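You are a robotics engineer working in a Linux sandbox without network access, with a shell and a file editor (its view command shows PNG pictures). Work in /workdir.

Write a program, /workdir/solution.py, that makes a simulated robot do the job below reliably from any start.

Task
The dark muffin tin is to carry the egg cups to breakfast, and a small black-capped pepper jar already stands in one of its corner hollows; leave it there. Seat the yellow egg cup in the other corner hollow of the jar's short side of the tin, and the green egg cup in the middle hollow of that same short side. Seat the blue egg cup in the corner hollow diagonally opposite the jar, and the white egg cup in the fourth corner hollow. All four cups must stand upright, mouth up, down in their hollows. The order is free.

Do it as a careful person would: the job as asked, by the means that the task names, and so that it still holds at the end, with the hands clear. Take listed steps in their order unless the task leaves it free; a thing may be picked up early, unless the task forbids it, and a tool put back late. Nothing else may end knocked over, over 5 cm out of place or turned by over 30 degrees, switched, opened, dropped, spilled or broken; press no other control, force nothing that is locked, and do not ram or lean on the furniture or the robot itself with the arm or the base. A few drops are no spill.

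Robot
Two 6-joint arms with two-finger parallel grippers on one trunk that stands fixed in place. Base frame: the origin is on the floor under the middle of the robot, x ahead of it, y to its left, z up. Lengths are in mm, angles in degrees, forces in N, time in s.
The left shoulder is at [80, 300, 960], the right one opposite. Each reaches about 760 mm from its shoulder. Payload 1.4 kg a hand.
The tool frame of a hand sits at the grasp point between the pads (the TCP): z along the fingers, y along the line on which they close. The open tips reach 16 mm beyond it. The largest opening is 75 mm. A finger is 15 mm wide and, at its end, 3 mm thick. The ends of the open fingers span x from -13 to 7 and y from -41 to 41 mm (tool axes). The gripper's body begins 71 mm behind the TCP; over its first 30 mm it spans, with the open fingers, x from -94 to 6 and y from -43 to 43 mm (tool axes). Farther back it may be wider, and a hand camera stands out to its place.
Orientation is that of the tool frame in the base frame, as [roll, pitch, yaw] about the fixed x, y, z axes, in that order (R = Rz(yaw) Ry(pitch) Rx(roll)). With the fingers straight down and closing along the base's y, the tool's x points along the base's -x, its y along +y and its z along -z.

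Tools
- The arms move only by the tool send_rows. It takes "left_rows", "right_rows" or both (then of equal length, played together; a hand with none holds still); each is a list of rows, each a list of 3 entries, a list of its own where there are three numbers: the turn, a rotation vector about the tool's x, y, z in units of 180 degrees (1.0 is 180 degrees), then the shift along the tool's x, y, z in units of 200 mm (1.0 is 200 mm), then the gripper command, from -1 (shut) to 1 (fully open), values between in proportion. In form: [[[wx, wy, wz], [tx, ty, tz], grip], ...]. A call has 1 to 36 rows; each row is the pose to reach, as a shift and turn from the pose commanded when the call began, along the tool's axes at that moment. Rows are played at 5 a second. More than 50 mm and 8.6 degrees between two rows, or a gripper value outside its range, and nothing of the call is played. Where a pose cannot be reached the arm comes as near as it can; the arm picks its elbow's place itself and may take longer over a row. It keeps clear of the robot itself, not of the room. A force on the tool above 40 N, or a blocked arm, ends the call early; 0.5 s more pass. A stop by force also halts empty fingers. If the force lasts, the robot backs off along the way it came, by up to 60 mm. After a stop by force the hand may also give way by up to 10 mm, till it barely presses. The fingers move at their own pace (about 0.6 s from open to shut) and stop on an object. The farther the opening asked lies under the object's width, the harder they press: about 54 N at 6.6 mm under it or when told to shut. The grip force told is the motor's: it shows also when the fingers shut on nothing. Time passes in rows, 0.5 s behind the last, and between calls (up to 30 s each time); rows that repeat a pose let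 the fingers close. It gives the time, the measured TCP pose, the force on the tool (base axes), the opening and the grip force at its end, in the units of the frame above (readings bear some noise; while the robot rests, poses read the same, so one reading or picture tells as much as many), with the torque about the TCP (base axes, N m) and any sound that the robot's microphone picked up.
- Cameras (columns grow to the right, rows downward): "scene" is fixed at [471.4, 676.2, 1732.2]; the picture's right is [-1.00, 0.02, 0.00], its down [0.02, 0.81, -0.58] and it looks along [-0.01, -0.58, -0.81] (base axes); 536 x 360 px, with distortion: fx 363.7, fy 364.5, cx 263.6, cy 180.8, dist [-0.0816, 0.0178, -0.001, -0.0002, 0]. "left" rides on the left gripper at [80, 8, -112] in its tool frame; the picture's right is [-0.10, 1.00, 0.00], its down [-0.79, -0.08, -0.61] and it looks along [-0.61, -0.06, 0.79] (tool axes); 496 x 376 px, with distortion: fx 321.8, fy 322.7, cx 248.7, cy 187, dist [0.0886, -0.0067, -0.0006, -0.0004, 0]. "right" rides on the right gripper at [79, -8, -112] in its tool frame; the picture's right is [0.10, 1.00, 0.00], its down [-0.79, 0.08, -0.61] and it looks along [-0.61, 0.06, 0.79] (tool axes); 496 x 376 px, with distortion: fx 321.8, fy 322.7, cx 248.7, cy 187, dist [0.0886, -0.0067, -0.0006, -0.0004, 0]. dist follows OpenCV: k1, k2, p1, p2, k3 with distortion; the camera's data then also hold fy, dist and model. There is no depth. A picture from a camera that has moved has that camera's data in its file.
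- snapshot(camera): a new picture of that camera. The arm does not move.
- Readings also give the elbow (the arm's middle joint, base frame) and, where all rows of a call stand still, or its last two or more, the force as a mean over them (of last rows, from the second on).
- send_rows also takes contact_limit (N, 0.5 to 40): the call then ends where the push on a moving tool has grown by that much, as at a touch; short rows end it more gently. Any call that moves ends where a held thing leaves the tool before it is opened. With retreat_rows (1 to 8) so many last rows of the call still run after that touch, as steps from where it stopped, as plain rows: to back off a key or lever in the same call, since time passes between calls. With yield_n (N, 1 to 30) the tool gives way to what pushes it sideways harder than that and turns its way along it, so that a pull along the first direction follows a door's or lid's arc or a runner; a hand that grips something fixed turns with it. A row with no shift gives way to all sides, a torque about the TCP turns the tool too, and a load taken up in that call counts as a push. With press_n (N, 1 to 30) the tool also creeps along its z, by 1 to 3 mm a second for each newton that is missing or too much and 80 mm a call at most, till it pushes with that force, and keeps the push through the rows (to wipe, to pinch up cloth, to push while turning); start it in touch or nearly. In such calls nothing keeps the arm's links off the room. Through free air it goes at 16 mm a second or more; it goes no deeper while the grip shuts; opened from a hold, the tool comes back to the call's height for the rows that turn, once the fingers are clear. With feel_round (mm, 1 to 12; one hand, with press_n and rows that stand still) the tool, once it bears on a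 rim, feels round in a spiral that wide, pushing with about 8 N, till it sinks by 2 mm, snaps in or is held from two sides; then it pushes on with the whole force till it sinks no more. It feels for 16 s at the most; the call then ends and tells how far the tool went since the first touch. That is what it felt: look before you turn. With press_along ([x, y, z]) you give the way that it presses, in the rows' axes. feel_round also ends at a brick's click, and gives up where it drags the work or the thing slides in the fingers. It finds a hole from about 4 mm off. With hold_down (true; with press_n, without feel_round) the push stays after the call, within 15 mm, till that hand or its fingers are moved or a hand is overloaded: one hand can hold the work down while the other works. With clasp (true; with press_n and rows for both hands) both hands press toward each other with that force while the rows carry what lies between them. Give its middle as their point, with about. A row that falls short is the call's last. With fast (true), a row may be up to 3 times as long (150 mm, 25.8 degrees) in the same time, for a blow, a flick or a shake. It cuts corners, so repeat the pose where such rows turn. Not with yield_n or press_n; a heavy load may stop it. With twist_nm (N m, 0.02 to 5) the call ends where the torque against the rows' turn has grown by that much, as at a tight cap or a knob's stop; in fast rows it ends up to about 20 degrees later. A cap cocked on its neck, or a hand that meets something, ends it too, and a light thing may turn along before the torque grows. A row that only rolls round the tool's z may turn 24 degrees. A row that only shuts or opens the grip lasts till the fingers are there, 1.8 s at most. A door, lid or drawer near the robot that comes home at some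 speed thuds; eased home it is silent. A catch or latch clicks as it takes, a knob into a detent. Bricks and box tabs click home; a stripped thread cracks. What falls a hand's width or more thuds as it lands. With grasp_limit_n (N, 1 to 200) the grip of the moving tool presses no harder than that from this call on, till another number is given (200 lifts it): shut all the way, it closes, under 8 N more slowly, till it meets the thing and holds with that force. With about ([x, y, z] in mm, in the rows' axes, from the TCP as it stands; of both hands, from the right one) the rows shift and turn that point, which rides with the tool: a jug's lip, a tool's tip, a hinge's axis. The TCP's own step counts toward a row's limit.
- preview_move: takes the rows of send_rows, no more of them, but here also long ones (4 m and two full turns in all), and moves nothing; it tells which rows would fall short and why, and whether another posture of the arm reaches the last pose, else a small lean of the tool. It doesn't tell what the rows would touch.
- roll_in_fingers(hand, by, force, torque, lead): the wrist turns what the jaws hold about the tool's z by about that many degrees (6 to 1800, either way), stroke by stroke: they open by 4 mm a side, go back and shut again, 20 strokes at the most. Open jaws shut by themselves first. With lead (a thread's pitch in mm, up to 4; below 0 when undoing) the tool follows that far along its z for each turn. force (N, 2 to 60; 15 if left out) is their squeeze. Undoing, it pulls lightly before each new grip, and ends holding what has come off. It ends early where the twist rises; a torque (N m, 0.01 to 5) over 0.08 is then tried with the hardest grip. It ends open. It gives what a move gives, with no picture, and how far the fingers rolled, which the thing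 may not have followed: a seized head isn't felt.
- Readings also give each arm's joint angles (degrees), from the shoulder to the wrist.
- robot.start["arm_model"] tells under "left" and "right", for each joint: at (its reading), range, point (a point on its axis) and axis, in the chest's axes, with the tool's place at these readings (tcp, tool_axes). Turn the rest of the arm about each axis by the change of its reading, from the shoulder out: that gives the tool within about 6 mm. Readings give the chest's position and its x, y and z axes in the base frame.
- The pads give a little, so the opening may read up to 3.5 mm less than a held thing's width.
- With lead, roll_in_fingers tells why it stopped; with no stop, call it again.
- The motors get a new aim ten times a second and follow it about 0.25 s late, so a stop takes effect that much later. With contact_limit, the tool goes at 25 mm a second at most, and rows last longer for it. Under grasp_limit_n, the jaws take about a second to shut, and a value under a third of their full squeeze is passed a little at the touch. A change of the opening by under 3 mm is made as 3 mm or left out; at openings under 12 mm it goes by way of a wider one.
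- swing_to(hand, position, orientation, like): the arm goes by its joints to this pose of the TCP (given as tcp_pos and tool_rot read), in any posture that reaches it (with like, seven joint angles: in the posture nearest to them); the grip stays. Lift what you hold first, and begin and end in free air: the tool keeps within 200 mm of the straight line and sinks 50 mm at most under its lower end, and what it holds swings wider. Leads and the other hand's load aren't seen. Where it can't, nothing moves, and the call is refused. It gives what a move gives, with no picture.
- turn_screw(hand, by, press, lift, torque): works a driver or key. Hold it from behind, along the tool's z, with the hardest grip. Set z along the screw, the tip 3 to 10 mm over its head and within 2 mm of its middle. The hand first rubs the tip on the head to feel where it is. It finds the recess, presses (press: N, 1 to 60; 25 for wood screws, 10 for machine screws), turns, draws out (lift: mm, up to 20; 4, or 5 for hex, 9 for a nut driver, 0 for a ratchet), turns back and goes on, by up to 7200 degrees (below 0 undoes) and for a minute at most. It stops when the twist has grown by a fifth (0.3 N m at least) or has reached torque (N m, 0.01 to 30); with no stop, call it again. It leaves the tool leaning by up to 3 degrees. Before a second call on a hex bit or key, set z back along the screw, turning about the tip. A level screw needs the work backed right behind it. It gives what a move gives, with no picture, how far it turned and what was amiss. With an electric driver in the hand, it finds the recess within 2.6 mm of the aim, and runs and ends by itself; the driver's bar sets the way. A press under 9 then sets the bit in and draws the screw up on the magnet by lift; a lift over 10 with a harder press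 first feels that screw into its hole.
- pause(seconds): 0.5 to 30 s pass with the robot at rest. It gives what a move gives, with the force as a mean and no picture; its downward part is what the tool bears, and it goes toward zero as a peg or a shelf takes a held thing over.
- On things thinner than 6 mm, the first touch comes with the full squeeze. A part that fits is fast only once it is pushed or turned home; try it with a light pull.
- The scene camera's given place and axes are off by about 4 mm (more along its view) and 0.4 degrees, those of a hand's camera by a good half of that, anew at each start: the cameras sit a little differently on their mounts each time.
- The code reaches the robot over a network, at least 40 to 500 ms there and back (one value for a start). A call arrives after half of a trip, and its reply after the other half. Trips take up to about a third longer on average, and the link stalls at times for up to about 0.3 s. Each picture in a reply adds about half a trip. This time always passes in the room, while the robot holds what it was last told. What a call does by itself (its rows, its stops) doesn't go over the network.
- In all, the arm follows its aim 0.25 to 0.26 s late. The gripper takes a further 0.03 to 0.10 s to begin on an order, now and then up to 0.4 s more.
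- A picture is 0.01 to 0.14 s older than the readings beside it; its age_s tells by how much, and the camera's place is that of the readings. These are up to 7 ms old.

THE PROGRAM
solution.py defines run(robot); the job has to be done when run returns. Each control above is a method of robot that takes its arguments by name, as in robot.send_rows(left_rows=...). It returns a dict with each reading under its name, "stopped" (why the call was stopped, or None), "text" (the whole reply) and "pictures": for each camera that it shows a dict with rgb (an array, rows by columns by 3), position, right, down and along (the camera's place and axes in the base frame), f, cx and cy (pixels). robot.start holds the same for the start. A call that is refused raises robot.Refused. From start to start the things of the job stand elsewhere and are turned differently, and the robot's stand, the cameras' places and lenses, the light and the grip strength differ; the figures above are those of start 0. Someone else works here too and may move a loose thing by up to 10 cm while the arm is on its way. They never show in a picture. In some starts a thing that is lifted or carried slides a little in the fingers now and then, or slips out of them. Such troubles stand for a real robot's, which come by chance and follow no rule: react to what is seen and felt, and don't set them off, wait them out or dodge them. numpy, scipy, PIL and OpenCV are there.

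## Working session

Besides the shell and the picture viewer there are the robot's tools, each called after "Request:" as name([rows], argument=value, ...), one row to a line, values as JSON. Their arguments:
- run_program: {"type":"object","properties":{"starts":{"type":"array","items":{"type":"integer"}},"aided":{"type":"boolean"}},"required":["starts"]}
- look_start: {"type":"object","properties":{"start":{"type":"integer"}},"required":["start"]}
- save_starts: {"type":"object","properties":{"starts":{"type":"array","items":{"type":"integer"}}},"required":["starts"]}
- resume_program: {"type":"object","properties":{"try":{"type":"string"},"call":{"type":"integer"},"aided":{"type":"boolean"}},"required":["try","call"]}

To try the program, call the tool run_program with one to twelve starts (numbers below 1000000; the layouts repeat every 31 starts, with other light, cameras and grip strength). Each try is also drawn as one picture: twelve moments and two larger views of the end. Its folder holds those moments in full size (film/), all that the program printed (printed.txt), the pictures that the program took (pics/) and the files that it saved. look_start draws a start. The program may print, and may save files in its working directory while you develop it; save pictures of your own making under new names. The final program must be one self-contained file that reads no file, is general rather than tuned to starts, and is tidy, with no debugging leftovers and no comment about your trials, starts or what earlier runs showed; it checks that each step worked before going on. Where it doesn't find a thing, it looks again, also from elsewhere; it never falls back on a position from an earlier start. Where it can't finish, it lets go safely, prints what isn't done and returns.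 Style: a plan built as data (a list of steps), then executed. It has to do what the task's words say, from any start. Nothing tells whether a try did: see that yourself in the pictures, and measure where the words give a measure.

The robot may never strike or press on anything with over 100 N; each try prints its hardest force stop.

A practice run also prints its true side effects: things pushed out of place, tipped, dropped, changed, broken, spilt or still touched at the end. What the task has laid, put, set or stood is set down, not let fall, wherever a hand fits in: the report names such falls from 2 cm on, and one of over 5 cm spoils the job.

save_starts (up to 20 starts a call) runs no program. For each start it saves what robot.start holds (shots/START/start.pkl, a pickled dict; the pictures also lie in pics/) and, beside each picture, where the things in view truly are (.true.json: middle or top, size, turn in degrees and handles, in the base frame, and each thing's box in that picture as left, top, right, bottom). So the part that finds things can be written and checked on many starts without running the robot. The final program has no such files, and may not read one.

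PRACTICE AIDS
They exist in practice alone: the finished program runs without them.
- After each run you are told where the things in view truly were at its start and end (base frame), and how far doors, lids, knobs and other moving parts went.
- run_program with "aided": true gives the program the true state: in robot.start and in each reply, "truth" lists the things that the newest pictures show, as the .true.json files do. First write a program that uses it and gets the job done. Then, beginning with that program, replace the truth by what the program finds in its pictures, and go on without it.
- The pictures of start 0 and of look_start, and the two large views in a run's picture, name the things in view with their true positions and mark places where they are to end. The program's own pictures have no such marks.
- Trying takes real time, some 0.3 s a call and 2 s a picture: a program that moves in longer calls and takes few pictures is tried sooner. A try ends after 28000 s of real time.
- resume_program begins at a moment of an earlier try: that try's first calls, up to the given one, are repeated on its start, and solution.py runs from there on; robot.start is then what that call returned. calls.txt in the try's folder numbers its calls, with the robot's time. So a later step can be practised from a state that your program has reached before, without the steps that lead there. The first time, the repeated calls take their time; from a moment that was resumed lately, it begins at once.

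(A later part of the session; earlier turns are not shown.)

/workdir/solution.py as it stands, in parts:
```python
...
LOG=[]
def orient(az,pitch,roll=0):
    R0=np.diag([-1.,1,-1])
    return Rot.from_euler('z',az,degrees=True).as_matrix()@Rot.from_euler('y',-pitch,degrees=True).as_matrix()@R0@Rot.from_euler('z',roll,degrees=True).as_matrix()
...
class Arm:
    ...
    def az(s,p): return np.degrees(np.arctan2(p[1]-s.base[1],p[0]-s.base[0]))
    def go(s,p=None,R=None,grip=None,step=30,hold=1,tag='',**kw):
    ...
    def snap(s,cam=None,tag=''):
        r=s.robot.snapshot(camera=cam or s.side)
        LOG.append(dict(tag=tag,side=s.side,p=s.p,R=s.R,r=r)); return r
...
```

```bash
cd /workdir; cat common.txt > solution.py; cat >> solution.py <<'E'
def run(robot):
    try: body(robot)
    finally: pickle.dump(LOG,open('log.pkl','wb'))
def body(robot):
    L=Arm(robot,'left'); Rr=Arm(robot,'right')
    L.go(L.p+[0,0,140],orient(0,10),tag='up')
    Rr.go(Rr.p+[0,0,140],orient(0,10),tag='up')
    L.snap('scene')
    for p,pitch in (([400,230,1060],20),([450,200,1020],22),([477,300,1000],20),([477,300,970],20),([560,300,1010],35),([560,300,975],35),([500,420,1030],25),([510,425,990],22),([515,430,970],22),([515,430,1000],40),([640,390,1000],50),([660,390,980],50),([600,380,1020],50),([520,140,1020],40),([600,85,980],50),([400,350,1060],20)):
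        if L.go(p,orient(L.az(p),pitch),tag='p'):
            L.snap()
    for p,pitch in (([400,-150,1060],25),([480,-60,1000],25),([580,-70,1000],45),([477,60,1000],40),([400,-250,1060],25)):
        if Rr.go(p,orient(Rr.az(p),pitch),tag='p'):
            Rr.snap()
E
```

```text
(no output)
```

Request:
run_program(starts=[0], aided=true)

```text
start 0: the program ran to its end; ended at 58 s after 45 calls; force stops 0; side effects: none; picture: runs/004_start0/film.png
truly, at the start (base frame, mm): egg cup middle [503.0, -50.0, 917.0], turned -158.0 degrees; muffin tin top [643.0, 60.0, 899.0], turned -90.0 degrees; egg cup middle [693.0, 395.0, 917.0], turned -11.0 degrees; muffin tin top [560.0, 300.0, 899.0], turned -90.0 degrees; egg cup middle [520.0, 430.0, 917.0], turned -79.0 degrees; muffin tin top [477.0, 300.0, 899.0], turned -90.0 degrees; egg cup middle [630.0, -43.0, 917.0], turned -53.0 degrees; muffin tin top [477.0, 60.0, 899.0], turned -90.0 degrees; probe thermometer middle [502.0, -381.0, 904.0], turned -160.0 degrees; muffin tin middle [560.0, 180.0, 911.0], turned -90.0 degrees; top cutlery drawer middle [595.0, 375.0, 796.0], slid to 0.0 (shut 0.0, open 410.0); top utensil drawer middle [595.0, -205.0, 796.0], slid to 0.0 (shut 0.0, open 410.0); pepper jar middle [643.0, 300.0, 941.0], turned -90.0 degrees; middle cutlery drawer middle [570.0, 375.0, 588.0], slid to 0.0 (shut 0.0, open 410.0); middle utensil drawer middle [570.0, -205.0, 588.0], slid to 0.0 (shut 0.0, open 410.0); kettle switch middle [703.0, -138.0, 933.0], turned to 0.0 degrees (shut 0.0, open 14.0)
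truly, at the end (base frame, mm): egg cup middle [503.0, -50.0, 917.0], turned -158.0 degrees; muffin tin top [643.0, 60.0, 899.0], turned -90.0 degrees; egg cup middle [693.0, 395.0, 917.0], turned -11.0 degrees; muffin tin top [560.0, 300.0, 899.0], turned -90.0 degrees; egg cup middle [520.0, 430.0, 917.0], turned -79.0 degrees; muffin tin top [477.0, 300.0, 899.0], turned -90.0 degrees; egg cup middle [630.0, -43.0, 917.0], turned -53.0 degrees; muffin tin top [477.0, 60.0, 899.0], turned -90.0 degrees; thermometer button middle [466.0, -282.0, 917.0], slid to -0.0 (shut 0.0, open 5.0); probe thermometer middle [502.0, -381.0, 904.0], turned -160.0 degrees; pepper jar middle [643.0, 300.0, 941.0], turned -90.0 degrees; muffin tin middle [560.0, 180.0, 911.0], turned -90.0 degrees; top cutlery drawer middle [595.0, 375.0, 796.0], slid to 0.0 (shut 0.0, open 410.0); top utensil drawer middle [595.0, -205.0, 796.0], slid to 0.0 (shut 0.0, open 410.0); kettle switch middle [703.0, -138.0, 933.0], turned to 0.0 degrees (shut 0.0, open 14.0); wooden block middle [810.0, 365.0, 1005.0], turned -90.0 degrees
truly, parts that move: top cutlery drawer slides from 0 (shut) to 410 (open) mm: 0 at the start, 0 to 0 on the way, 0 at the end; top utensil drawer slides from 0 (shut) to 410 (open) mm: 0 at the start, 0 to 0 on the way, 0 at the end; middle cutlery drawer slides from 0 (shut) to 410 (open) mm: 0 at the start, 0 to 0 on the way, 0 at the end; middle utensil drawer slides from 0 (shut) to 410 (open) mm: 0 at the start, 0 to 0 on the way, 0 at the end; kettle switch turns from 0 (shut) to 14 (open) degrees: 0 at the start, 0 to 0 on the way, 0 at the end; cooker front left knob turns from 180 (shut) to 0 (open) degrees: 180 at the start, 180 to 180 on the way, 180 at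 the end; cooker back left knob turns from 180 (shut) to 0 (open) degrees: 180 at the start, 180 to 180 on the way, 180 at the end; compost bucket handle turns from 0 (shut) to 170 (open) degrees: -0 at the start, -0 to -0 on the way, -0 at the end
8.1 90.  -0. ]
p left t 15.5 cmd [ 560.  300. 1010.] err [-3.2 -0.6  1.6] [ 0.   0.4 -0.1] F [-9.1, -0.4, -3.7] w 74.9 0.2 None q [-0.  29.4 64.8 50.8 90.   0. ]
p left t 17.5 cmd [560. 300. 975.] err [ 0.  -0.6 -0.6] [ 0.   0.4 -0.1] F [4.1, 0.9, 2.1] w 74.9 0.1 None q [-0.  28.5 74.1 42.4 90.   0. ]
p left t 20.1 cmd [ 500.  420. 1030.] err [-0.5 -1.3  1.1] [ 0.2 -0.6 -0. ] F [-6.3, -2.2, -2.8] w 74.9 0.0 None q [-15.3  30.7  54.6  69.6  90.    0. ]
p left t 22.1 cmd [510. 425. 990.] err [ 0.3 -1.8  5.2] [ 0.2 -0.8 -0.1] F [0.1, 0.1, 1.1] w 74.9 0.0 None q [-15.5  34.9  56.7  66.3  90.    0. ]
p left t 23.9 cmd [515. 430. 970.] err [ 0.7 -1.   5.7] [ 0.2 -0.7 -0.1] F [-0.2, -1.1, 1.7] w 74.9 0.1 None q [-15.9  35.7  60.1  62.2  90.    0. ]
p left t 26.2 cmd [ 515.  430. 1000.] err [ 0.9 -1.  -2.8] [-0.2  0.8 -0. ] F [5.3, 1.0, 1.4] w 74.9 0.2 None q [-15.9  17.7  85.9  36.4  90.    0. ]
p left t 28.8 cmd [ 640.  390. 1000.] err [-5.4  0.9  1.9] [-0.2  0.4  0.2] F [-6.4, -0.3, -1.2] w 74.9 0.0 None q [-8.8 37.2 62.6 30.3 90.   0. ]
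p left t 30.6 cmd [660. 390. 980.] err [-4.8 -0.2  1.8] [-0.1  0.7  0.3] F [-7.8, -0.5, -2.1] w 74.9 0.0 None q [-8.5 42.7 57.9 29.5 90.   0. ]
p left t 32.8 cmd [ 600.  380. 1020.] err [ 1.   1.2 -1.3] [-0.   0.1  0.3] F [5.3, 2.3, 1.8] w 74.9 0.0 None q [-8.4 26.6 74.5 29.  90.   0. ]
p left t 36.2 cmd [ 520.  140. 1020.] err [-1.   1.4  0.8] [-0.1 -0.5  0. ] F [-3.8, 1.9, -2.9] w 74.9 0.1 None q [19.2 21.2 76.6 42.2 90.   0. ]
p left t 38.6 cmd [600.  85. 980.] err [-1.7  4.2  2.6] [0.  0.2 0.4] F [-4.4, 1.5, -0.6] w 74.9 0.1 None q [21.7 35.5 69.8 24.7 90.   0. ]
p left t 42.7 cmd [ 400.  350. 1060.] err [ 0.2 -0.6 -5.3] [0.3 0.7 0.1] F [-0.3, -0.3, -0.7] w 74.9 0.0 None q [-8.4  9.5 75.6 74.9 90.  -0. ]
p right t 45.5 cmd [ 400. -150. 1060.] err [-1.8 -3.8  0.7] [ 0.   0.3 -0.5] F [-3.2, -1.4, -2.7] w 74.9 0.1 None q [23.8 10.9 75.1 69.  90.   0. ]
p right t 48.1 cmd [ 480.  -60. 1000.] err [ 0.5 -1.7  3.9] [ 0.3 -0.3 -0.3] F [-0.3, -0.7, 0.3] w 74.9 0.0 None q [29.7 36.9 51.9 66.2 90.   0. ]
p right t 50.5 cmd [ 580.  -70. 1000.] err [-0.2  0.6  7.5] [ 0.2 -0.5  0. ] F [-3.5, -1.5, 0.5] w 74.9 0.0 None q [23.9 37.2 59.6 38.2 90.   0. ]
p right t 53.4 cmd [ 477.   60. 1000.] err [1.1 0.8 6.5] [ 0.6 -0.7 -0. ] F [-2.1, -3.3, 0.3] w 74.9 0.0 None q [40.8 37.8 56.  46.2 90.   0. ]
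p right t 57.3 cmd [ 400. -250. 1060.] err [ 1.7  1.8 -2. ] [-0.   0.2 -0.3] F [-3.9, 0.7, -3.4] w 74.9 0.1 None q [ 8.4  4.5 82.4 68.1 90.   0. ]
```

```bash
cd /workdir; cat > sheet.py <<'E'
import sys,glob,cv2,numpy as np,os
def sheet(files,out,cols=4,sc=1.0,flip=True):
    ims=[]
    for f in files:
        im=cv2.imread(f)
        if flip and 'scene' not in f: im=im[::-1,::-1].copy()
        im=cv2.resize(im,(int(496*sc),int(376*sc)),interpolation=cv2.INTER_AREA)
        cv2.putText(im,os.path.basename(f)[:-4],(5,20),0,0.6,(0,255,255),2)
        ims.append(im)
    while len(ims)%cols: ims.append(np.zeros_like(ims[0]))
    cv2.imwrite(out,np.vstack([np.hstack(ims[i:i+cols]) for i in range(0,len(ims),cols)]))
if __name__=='__main__':
    run=sys.argv[1]; a,b=int(sys.argv[2]),int(sys.argv[3])
    fs=[f for f in sorted(glob.glob(f'runs/{run}*/pics/*.png')) if a<=int(os.path.basename(f)[:3])<=b]
    sheet(fs,'view/s.png',int(sys.argv[4]) if len(sys.argv)>4 else 4,float(sys.argv[5]) if len(sys.argv)>5 else 1)
E
python3 sheet.py 004 4 27 4 0.9; cp view/s.png view/s1.png; python3 sheet.py 004 28 50 3 0.9
```

```text
(no output)
```

View /workdir/view/s1.png

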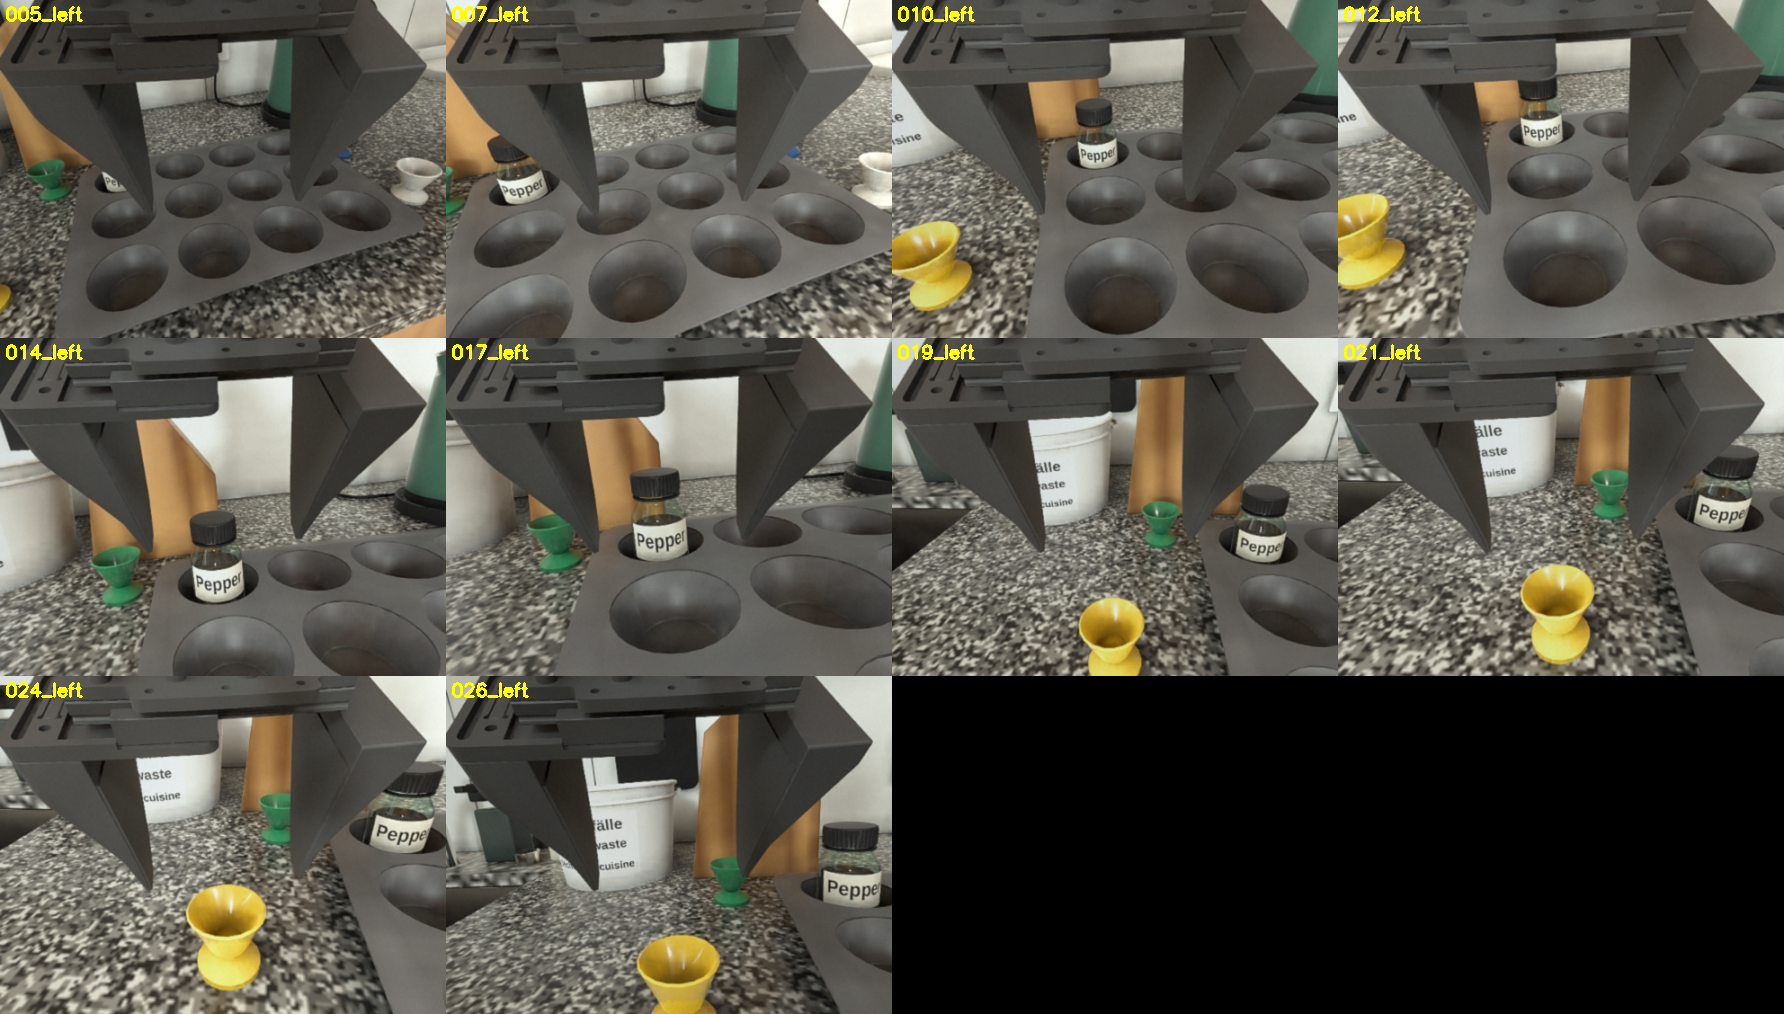

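View /workdir/view/s.png

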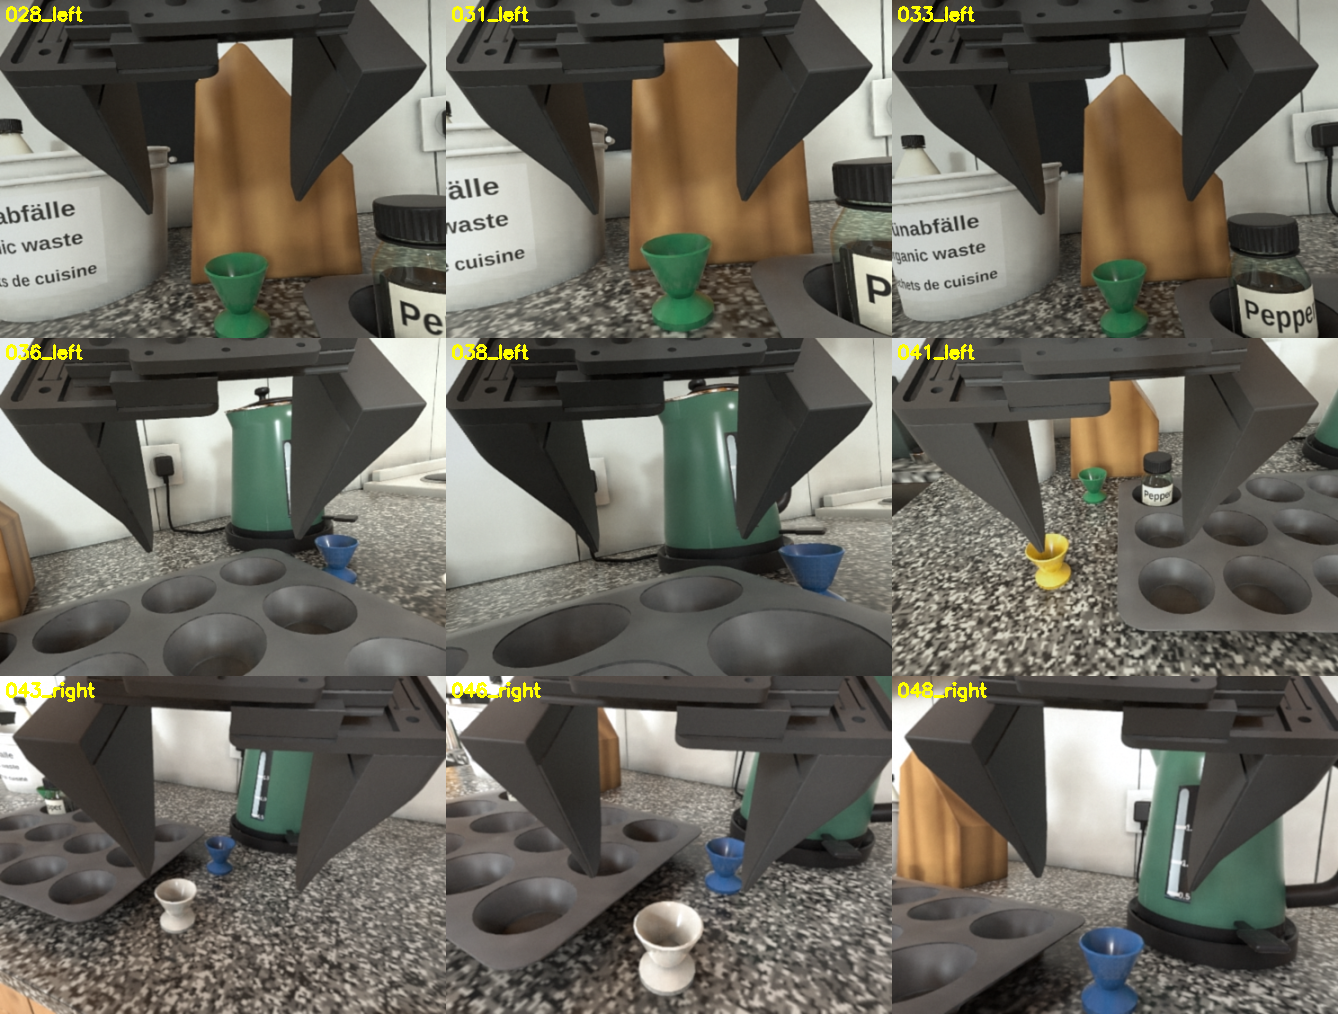

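```bash
cd /workdir; cat > vis.py <<'E'
import numpy as np, cv2, pickle, json, glob
from scipy.spatial.transform import Rotation as Rot
np.set_printoptions(precision=2,suppress=True,linewidth=200)
class Cam:
    def __init__(s,p):
        s.rgb=p.get('rgb'); s.p=np.array(p['position'],float)
        s.R=Rot.from_matrix(np.array([p['right'],p['down'],p['along']]).T).as_matrix()
        s.K=np.array([[p['f'],0,p['cx']],[0,p['fy'],p['cy']],[0,0,1.]]); s.dist=np.array(p['dist'],float)
    def moved(s,x):
        c=object.__new__(Cam); c.__dict__=dict(s.__dict__)
        c.p=s.p+x[:3]; c.R=Rot.from_rotvec(x[3:6],degrees=True).as_matrix()@s.R; return c
    def proj(s,P):
        c=(np.asarray(P,float)-s.p)@s.R
        x=c[...,0]/c[...,2]; y=c[...,1]/c[...,2]; r2=x*x+y*y
        k1,k2,p1,p2,k3=s.dist; g=1+r2*(k1+r2*(k2+r2*k3))
        u=x*g+2*p1*x*y+p2*(r2+2*x*x); v=y*g+p1*(r2+2*y*y)+2*p2*x*y
        return np.stack([u*s.K[0,0]+s.K[0,2],v*s.K[1,1]+s.K[1,2]],-1)
    def ray(s,uv):
        uv=np.asarray(uv,float); n=cv2.undistortPoints(uv.reshape(-1,1,2),s.K,s.dist).reshape(uv.shape)
        return np.concatenate([n,np.ones(n.shape[:-1]+(1,))],-1)@s.R.T
    def hit(s,uv,z):
        d=s.ray(uv); return s.p+d*((z-s.p[2])/d[...,2])[...,None]
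def load(run,n):
    f=glob.glob(f'/workdir/runs/{run}*/pics/{n:03d}_*.json'); f=[x for x in f if 'true' not in x][0]
    p=json.load(open(f)); p['rgb']=cv2.imread(f[:-4]+'png')[...,::-1].copy(); return Cam(p)
def circ(c,r,n=48):
    a=np.arange(n)*2*np.pi/n; return np.asarray(c,float)+np.stack([r*np.cos(a),r*np.sin(a),0*a],1)
def draw(im,uv,k,col=(0,0,255)):
    for u in uv.reshape(-1,2):
        if np.all(np.abs(u)<2000): cv2.circle(im,(int((u[0]+.5)*k*16-8),int((u[1]+.5)*k*16-8)),16,col,-1,cv2.LINE_AA,4)
def big(c,k): return cv2.resize(c.rgb[...,::-1],None,fx=k,fy=k,interpolation=cv2.INTER_CUBIC)
E
python3 -c "
from vis import *
out=[]
for n in (10,24,17,46):
    c=load('004',n); im=big(c,2)
    for i in (-1,0,1):
        for j in range(4): draw(im,c.proj(circ([560+83*i,60+80*j,928],34)),2)
    for p in ([520,430],[693,395],[503,-50],[630,-43]):
        draw(im,c.proj(circ(p+[939],21.5)),2,(255,0,255));draw(im,c.proj(circ(p+[895],18)),2,(255,255,0))
    draw(im,c.proj(circ([643,300,984],20)),2,(255,0,255))
    out.append(im[::-1,::-1])
cv2.imwrite('view/z.png',np.vstack([np.hstack(out[:2]),np.hstack(out[2:])]))
"
```

```text
(no output)
```

View /workdir/view/z.png

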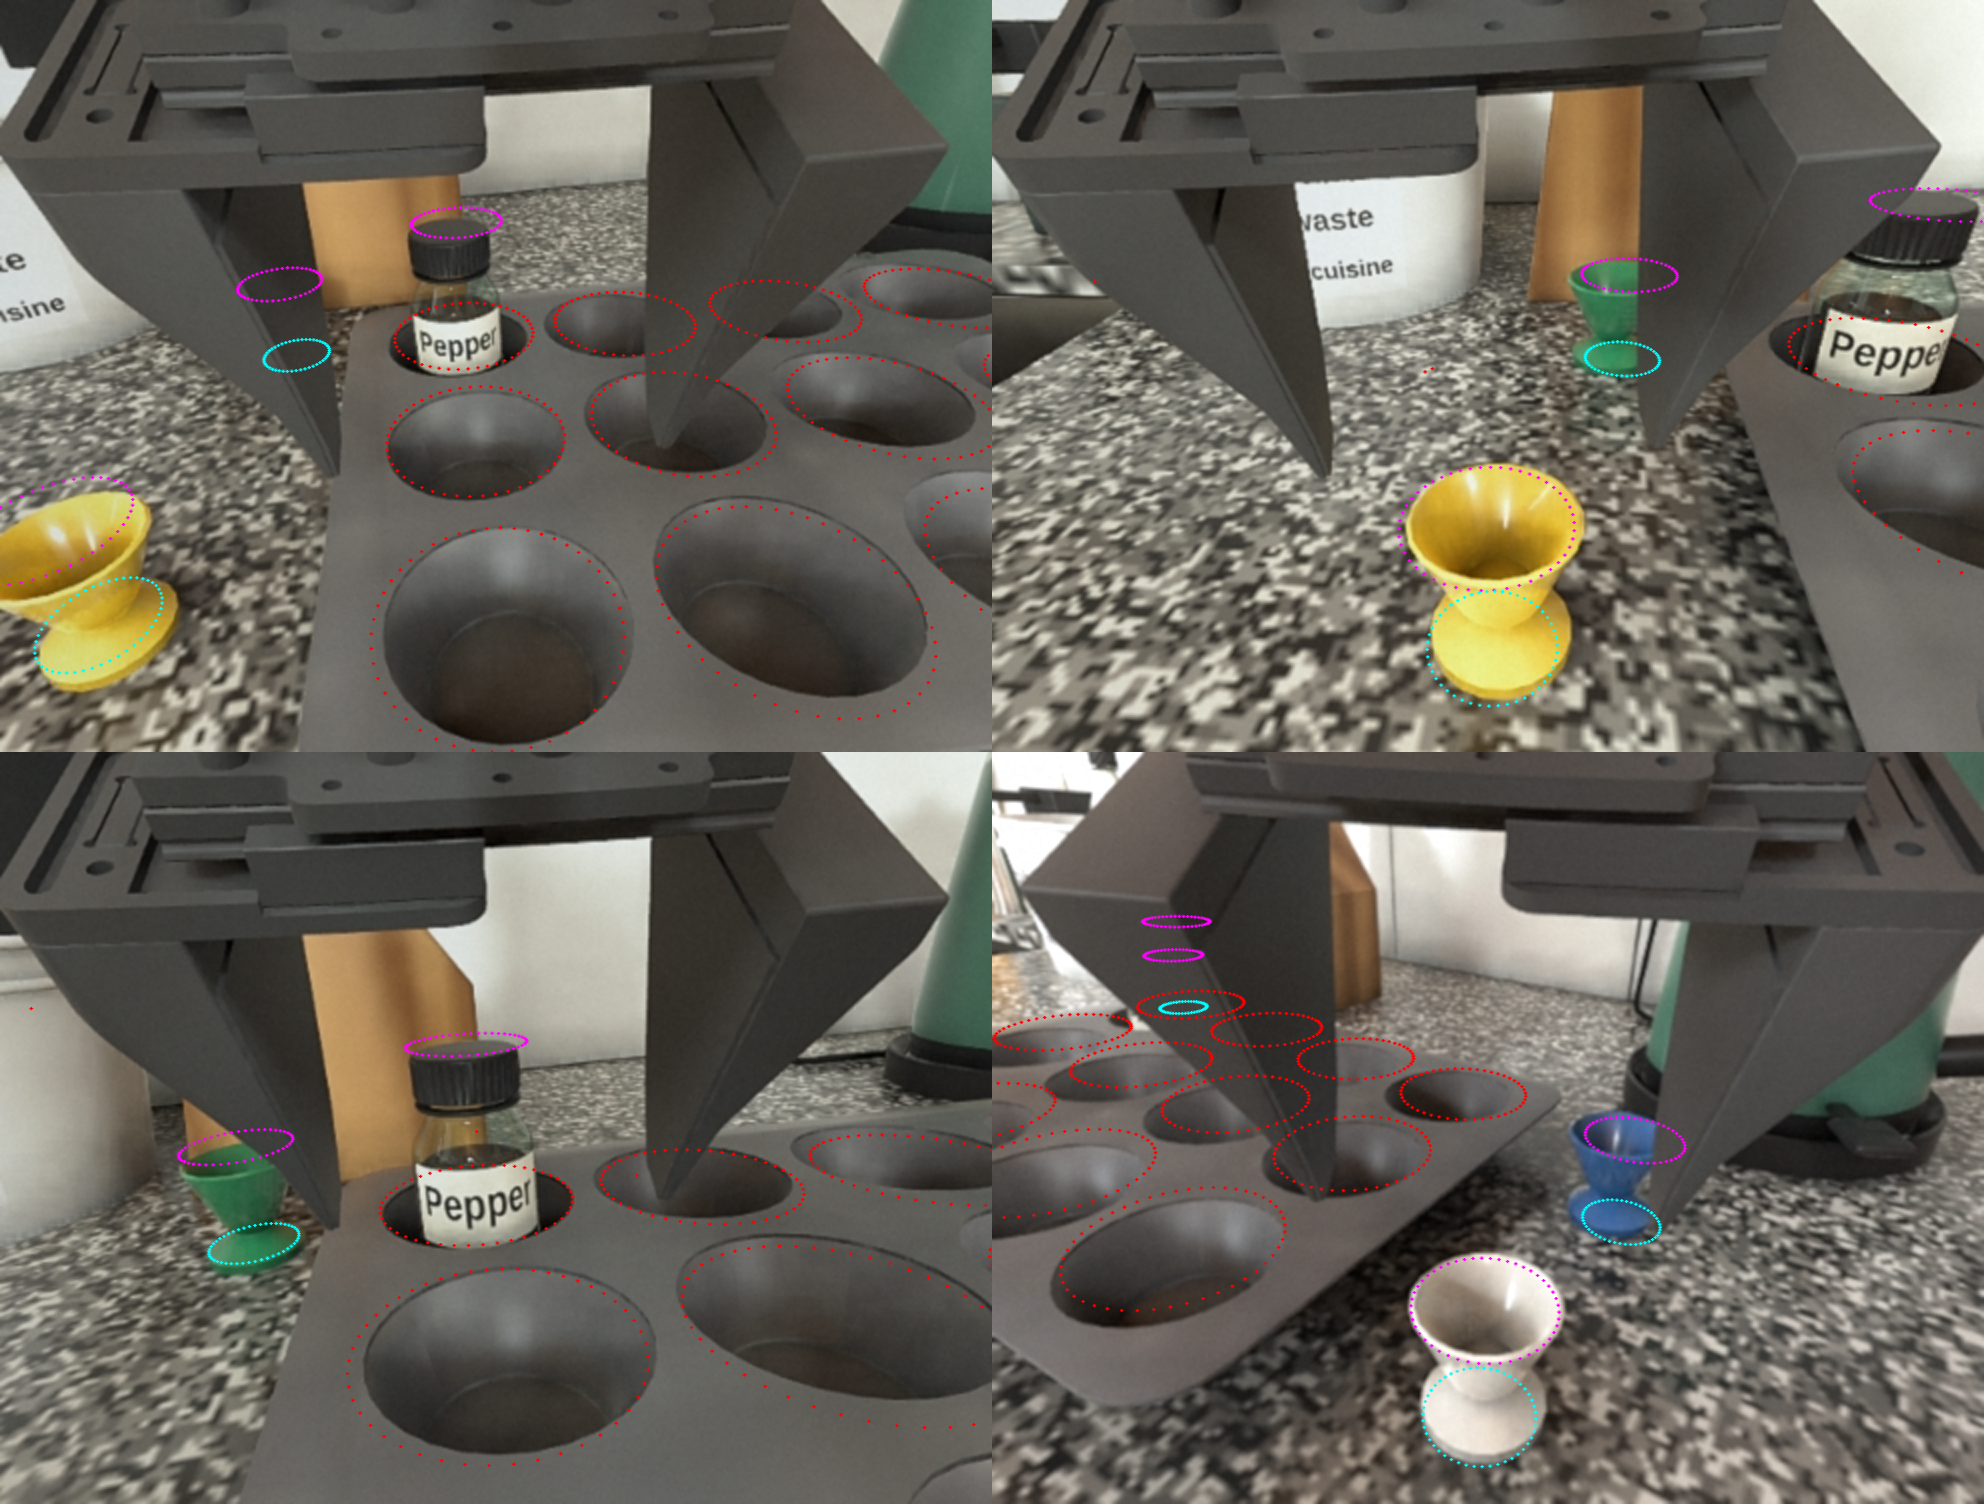

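```bash
cd /workdir; cat > fit0.py <<'E'
from vis import *
from scipy.optimize import least_squares
from scipy.ndimage import map_coordinates, gaussian_filter
import pickle
log=pickle.load(open(glob.glob('runs/004*/log.pkl')[0],'rb'))
def rpy(v): return Rot.from_euler('xyz',v,degrees=True).as_matrix()
shots=[];last=None
for e in log:
    if 'pictures' in e['r'] and e['r']['pictures']:
        for k,p in e['r']['pictures'].items():
            if k!='scene': shots.append((k,Cam(p),np.array(last[k+'_tcp_pos']),rpy(last[k+'_tool_rot']),last[k+'_joint angles']))
    else: last=e['r']
# gripper mask = pixels that stay dark over many pictures
for side in ('left','right'):
    st=np.stack([s[1].rgb.astype(float).max(2) for s in shots if s[0]==side])
    cv2.imwrite(f'view/max_{side}.png',st.max(0))
for s in shots[:3]+shots[-2:]:
    print(s[0],s[3].T@(s[1].p-s[2]),(s[3].T@s[1].R).T.ravel())
pickle.dump(shots,open('shots004.pkl','wb'))
E
python3 fit0.py; python3 -c "
from vis import *
a=load('004',24); b=load('004',31); c=load('004',12)
def crop(c,x0,y0,w,h,k): return cv2.resize(c.rgb[::-1,::-1,::-1][y0:y0+h,x0:x0+w],None,fx=k,fy=k,interpolation=cv2.INTER_CUBIC)
cv2.imwrite('view/z.png',np.hstack([crop(a,190,220,120,140,5),crop(b,200,236,120,140,5),crop(c,175,220,150,140,5)]))
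"
```

```text
left [  78.66    7.16 -112.52] [-0.1   1.    0.   -0.79 -0.08 -0.61 -0.61 -0.06  0.79]
left [  78.67    7.27 -112.37] [-0.1   1.    0.   -0.79 -0.08 -0.61 -0.61 -0.06  0.79]
left [  78.8     7.   -112.63] [-0.1   1.    0.   -0.79 -0.08 -0.61 -0.61 -0.06  0.79]
right [  79.53   -8.15 -111.62] [ 0.1   1.    0.   -0.79  0.08 -0.61 -0.61  0.06  0.79]
right [  79.11   -7.66 -111.68] [ 0.1   1.    0.   -0.79  0.08 -0.61 -0.61  0.06  0.79][ WARN:0@0.410] global loadsave.cpp:1063 imwrite_ Unsupported depth image for selected encoder is fallbacked to CV_8U.
```

View /workdir/view/z.png

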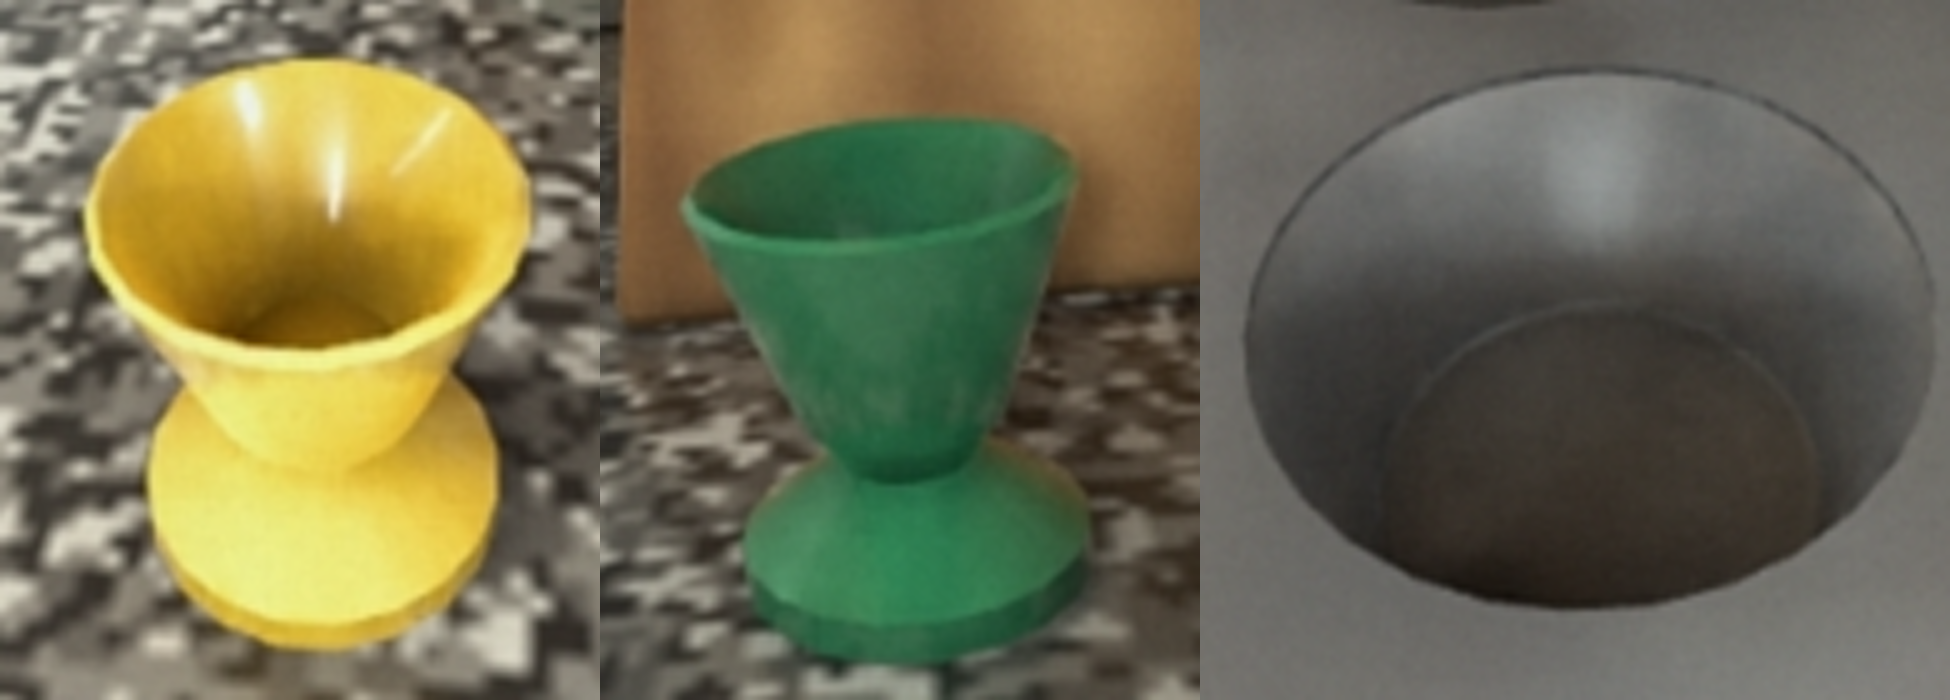

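```bash
cd /workdir; python3 -c "
from vis import *
sh=pickle.load(open('shots004.pkl','rb'))
s=sh[6]; c=s[1]
im=big(c,3)
for x in range(0,496,50):
    cv2.line(im,(x*3,0),(x*3,10),(0,255,255),1); cv2.putText(im,str(x),(x*3,25),0,.5,(0,255,255))
for y in range(0,376,50):
    cv2.line(im,(0,y*3),(10,y*3),(0,255,255),1); cv2.putText(im,str(y),(12,y*3),0,.5,(0,255,255))
im=(255*(im/255.)**.7).astype(np.uint8)
for sg in (-1,1):
  for z in range(-70,21,10):
    for x in range(-60,11,10):
        draw(im,c.proj(s[2]+s[3]@np.array([x,sg*37.5,z])),3,(0,0,255) if x==0 or z==0 else (0,255,0))
cv2.imwrite('view/z.png',im)
for i in range(0,31,3):
    d=pickle.load(open(f'shots/{i}/start.pkl','rb'))
    for side in ('left','right'):
        c=Cam(d['pictures'][side]); R=Rot.from_euler('xyz',d[side+'_tool_rot'],degrees=True).as_matrix()
        print(i,side,R.T@(c.p-d[side+'_tcp_pos']),(R.T@c.R)[:,2],(R.T@c.R)[:,0],c.K[0,0],c.rgb.shape)
"
```

```text
0 left [  79.16    6.76 -112.61] [-0.61 -0.06  0.79] [-0.1  1.   0. ] 321.8 (376, 496, 3)
0 right [  79.36   -8.1  -111.54] [-0.61  0.06  0.79] [0.1 1.  0. ] 321.8 (376, 496, 3)
3 left [  79.7     6.69 -112.92] [-0.61 -0.06  0.79] [-0.1  1.   0. ] 321.8 (376, 496, 3)
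3 right [  79.31   -8.02 -111.4 ] [-0.61  0.06  0.79] [0.1 1.  0. ] 321.8 (376, 496, 3)
6 left [  79.22    8.47 -112.75] [-0.61 -0.06  0.79] [-0.1  1.  -0. ] 321.8 (376, 496, 3)
6 right [  79.48   -7.33 -111.75] [-0.61  0.06  0.79] [0.1 1.  0. ] 321.8 (376, 496, 3)
9 left [  78.71    7.21 -113.03] [-0.61 -0.06  0.79] [-0.1  1.   0. ] 321.8 (376, 496, 3)
9 right [  78.92   -7.78 -111.31] [-0.61  0.06  0.79] [0.1 1.  0. ] 321.8 (376, 496, 3)
12 left [  79.88    9.09 -113.12] [-0.61 -0.06  0.79] [-0.1  1.  -0. ] 321.8 (376, 496, 3)
12 right [  79.98   -7.58 -111.18] [-0.61  0.06  0.79] [ 0.1  1.  -0. ] 321.8 (376, 496, 3)
15 left [  79.64    9.01 -112.92] [-0.61 -0.06  0.79] [-0.1  1.  -0. ] 321.8 (376, 496, 3)
15 right [  79.98   -7.15 -111.4 ] [-0.61  0.06  0.79] [0.1 1.  0. ] 321.8 (376, 496, 3)
18 left [  78.75    7.64 -112.9 ] [-0.61 -0.06  0.79] [-0.1  1.   0. ] 321.8 (376, 496, 3)
18 right [  79.06   -7.38 -111.58] [-0.61  0.06  0.79] [ 0.1  1.  -0. ] 321.8 (376, 496, 3)
21 left [  80.11    9.   -113.37] [-0.61 -0.06  0.79] [-0.1  1.  -0. ] 321.8 (376, 496, 3)
21 right [  80.09   -7.61 -111.44] [-0.61  0.06  0.79] [ 0.1  1.  -0. ] 321.8 (376, 496, 3)
24 left [  78.79    7.25 -112.6 ] [-0.61 -0.06  0.79] [-0.1  1.   0. ] 321.8 (376, 496, 3)
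24 right [  78.87   -7.89 -111.65] [-0.61  0.06  0.79] [ 0.1  1.  -0. ] 321.8 (376, 496, 3)
27 left [  80.75    7.75 -113.06] [-0.61 -0.06  0.79] [-0.1  1.   0. ] 321.8 (376, 496, 3)
27 right [  79.62   -8.48 -111.5 ] [-0.61  0.06  0.79] [ 0.1  1.  -0. ] 321.8 (376, 496, 3)
30 left [  78.56    6.76 -113.05] [-0.61 -0.06  0.79] [-0.1  1.   0. ] 321.8 (376, 496, 3)
30 right [  78.97   -7.55 -111.31] [-0.61  0.06  0.79] [0.1 1.  0. ] 321.8 (376, 496, 3)
```

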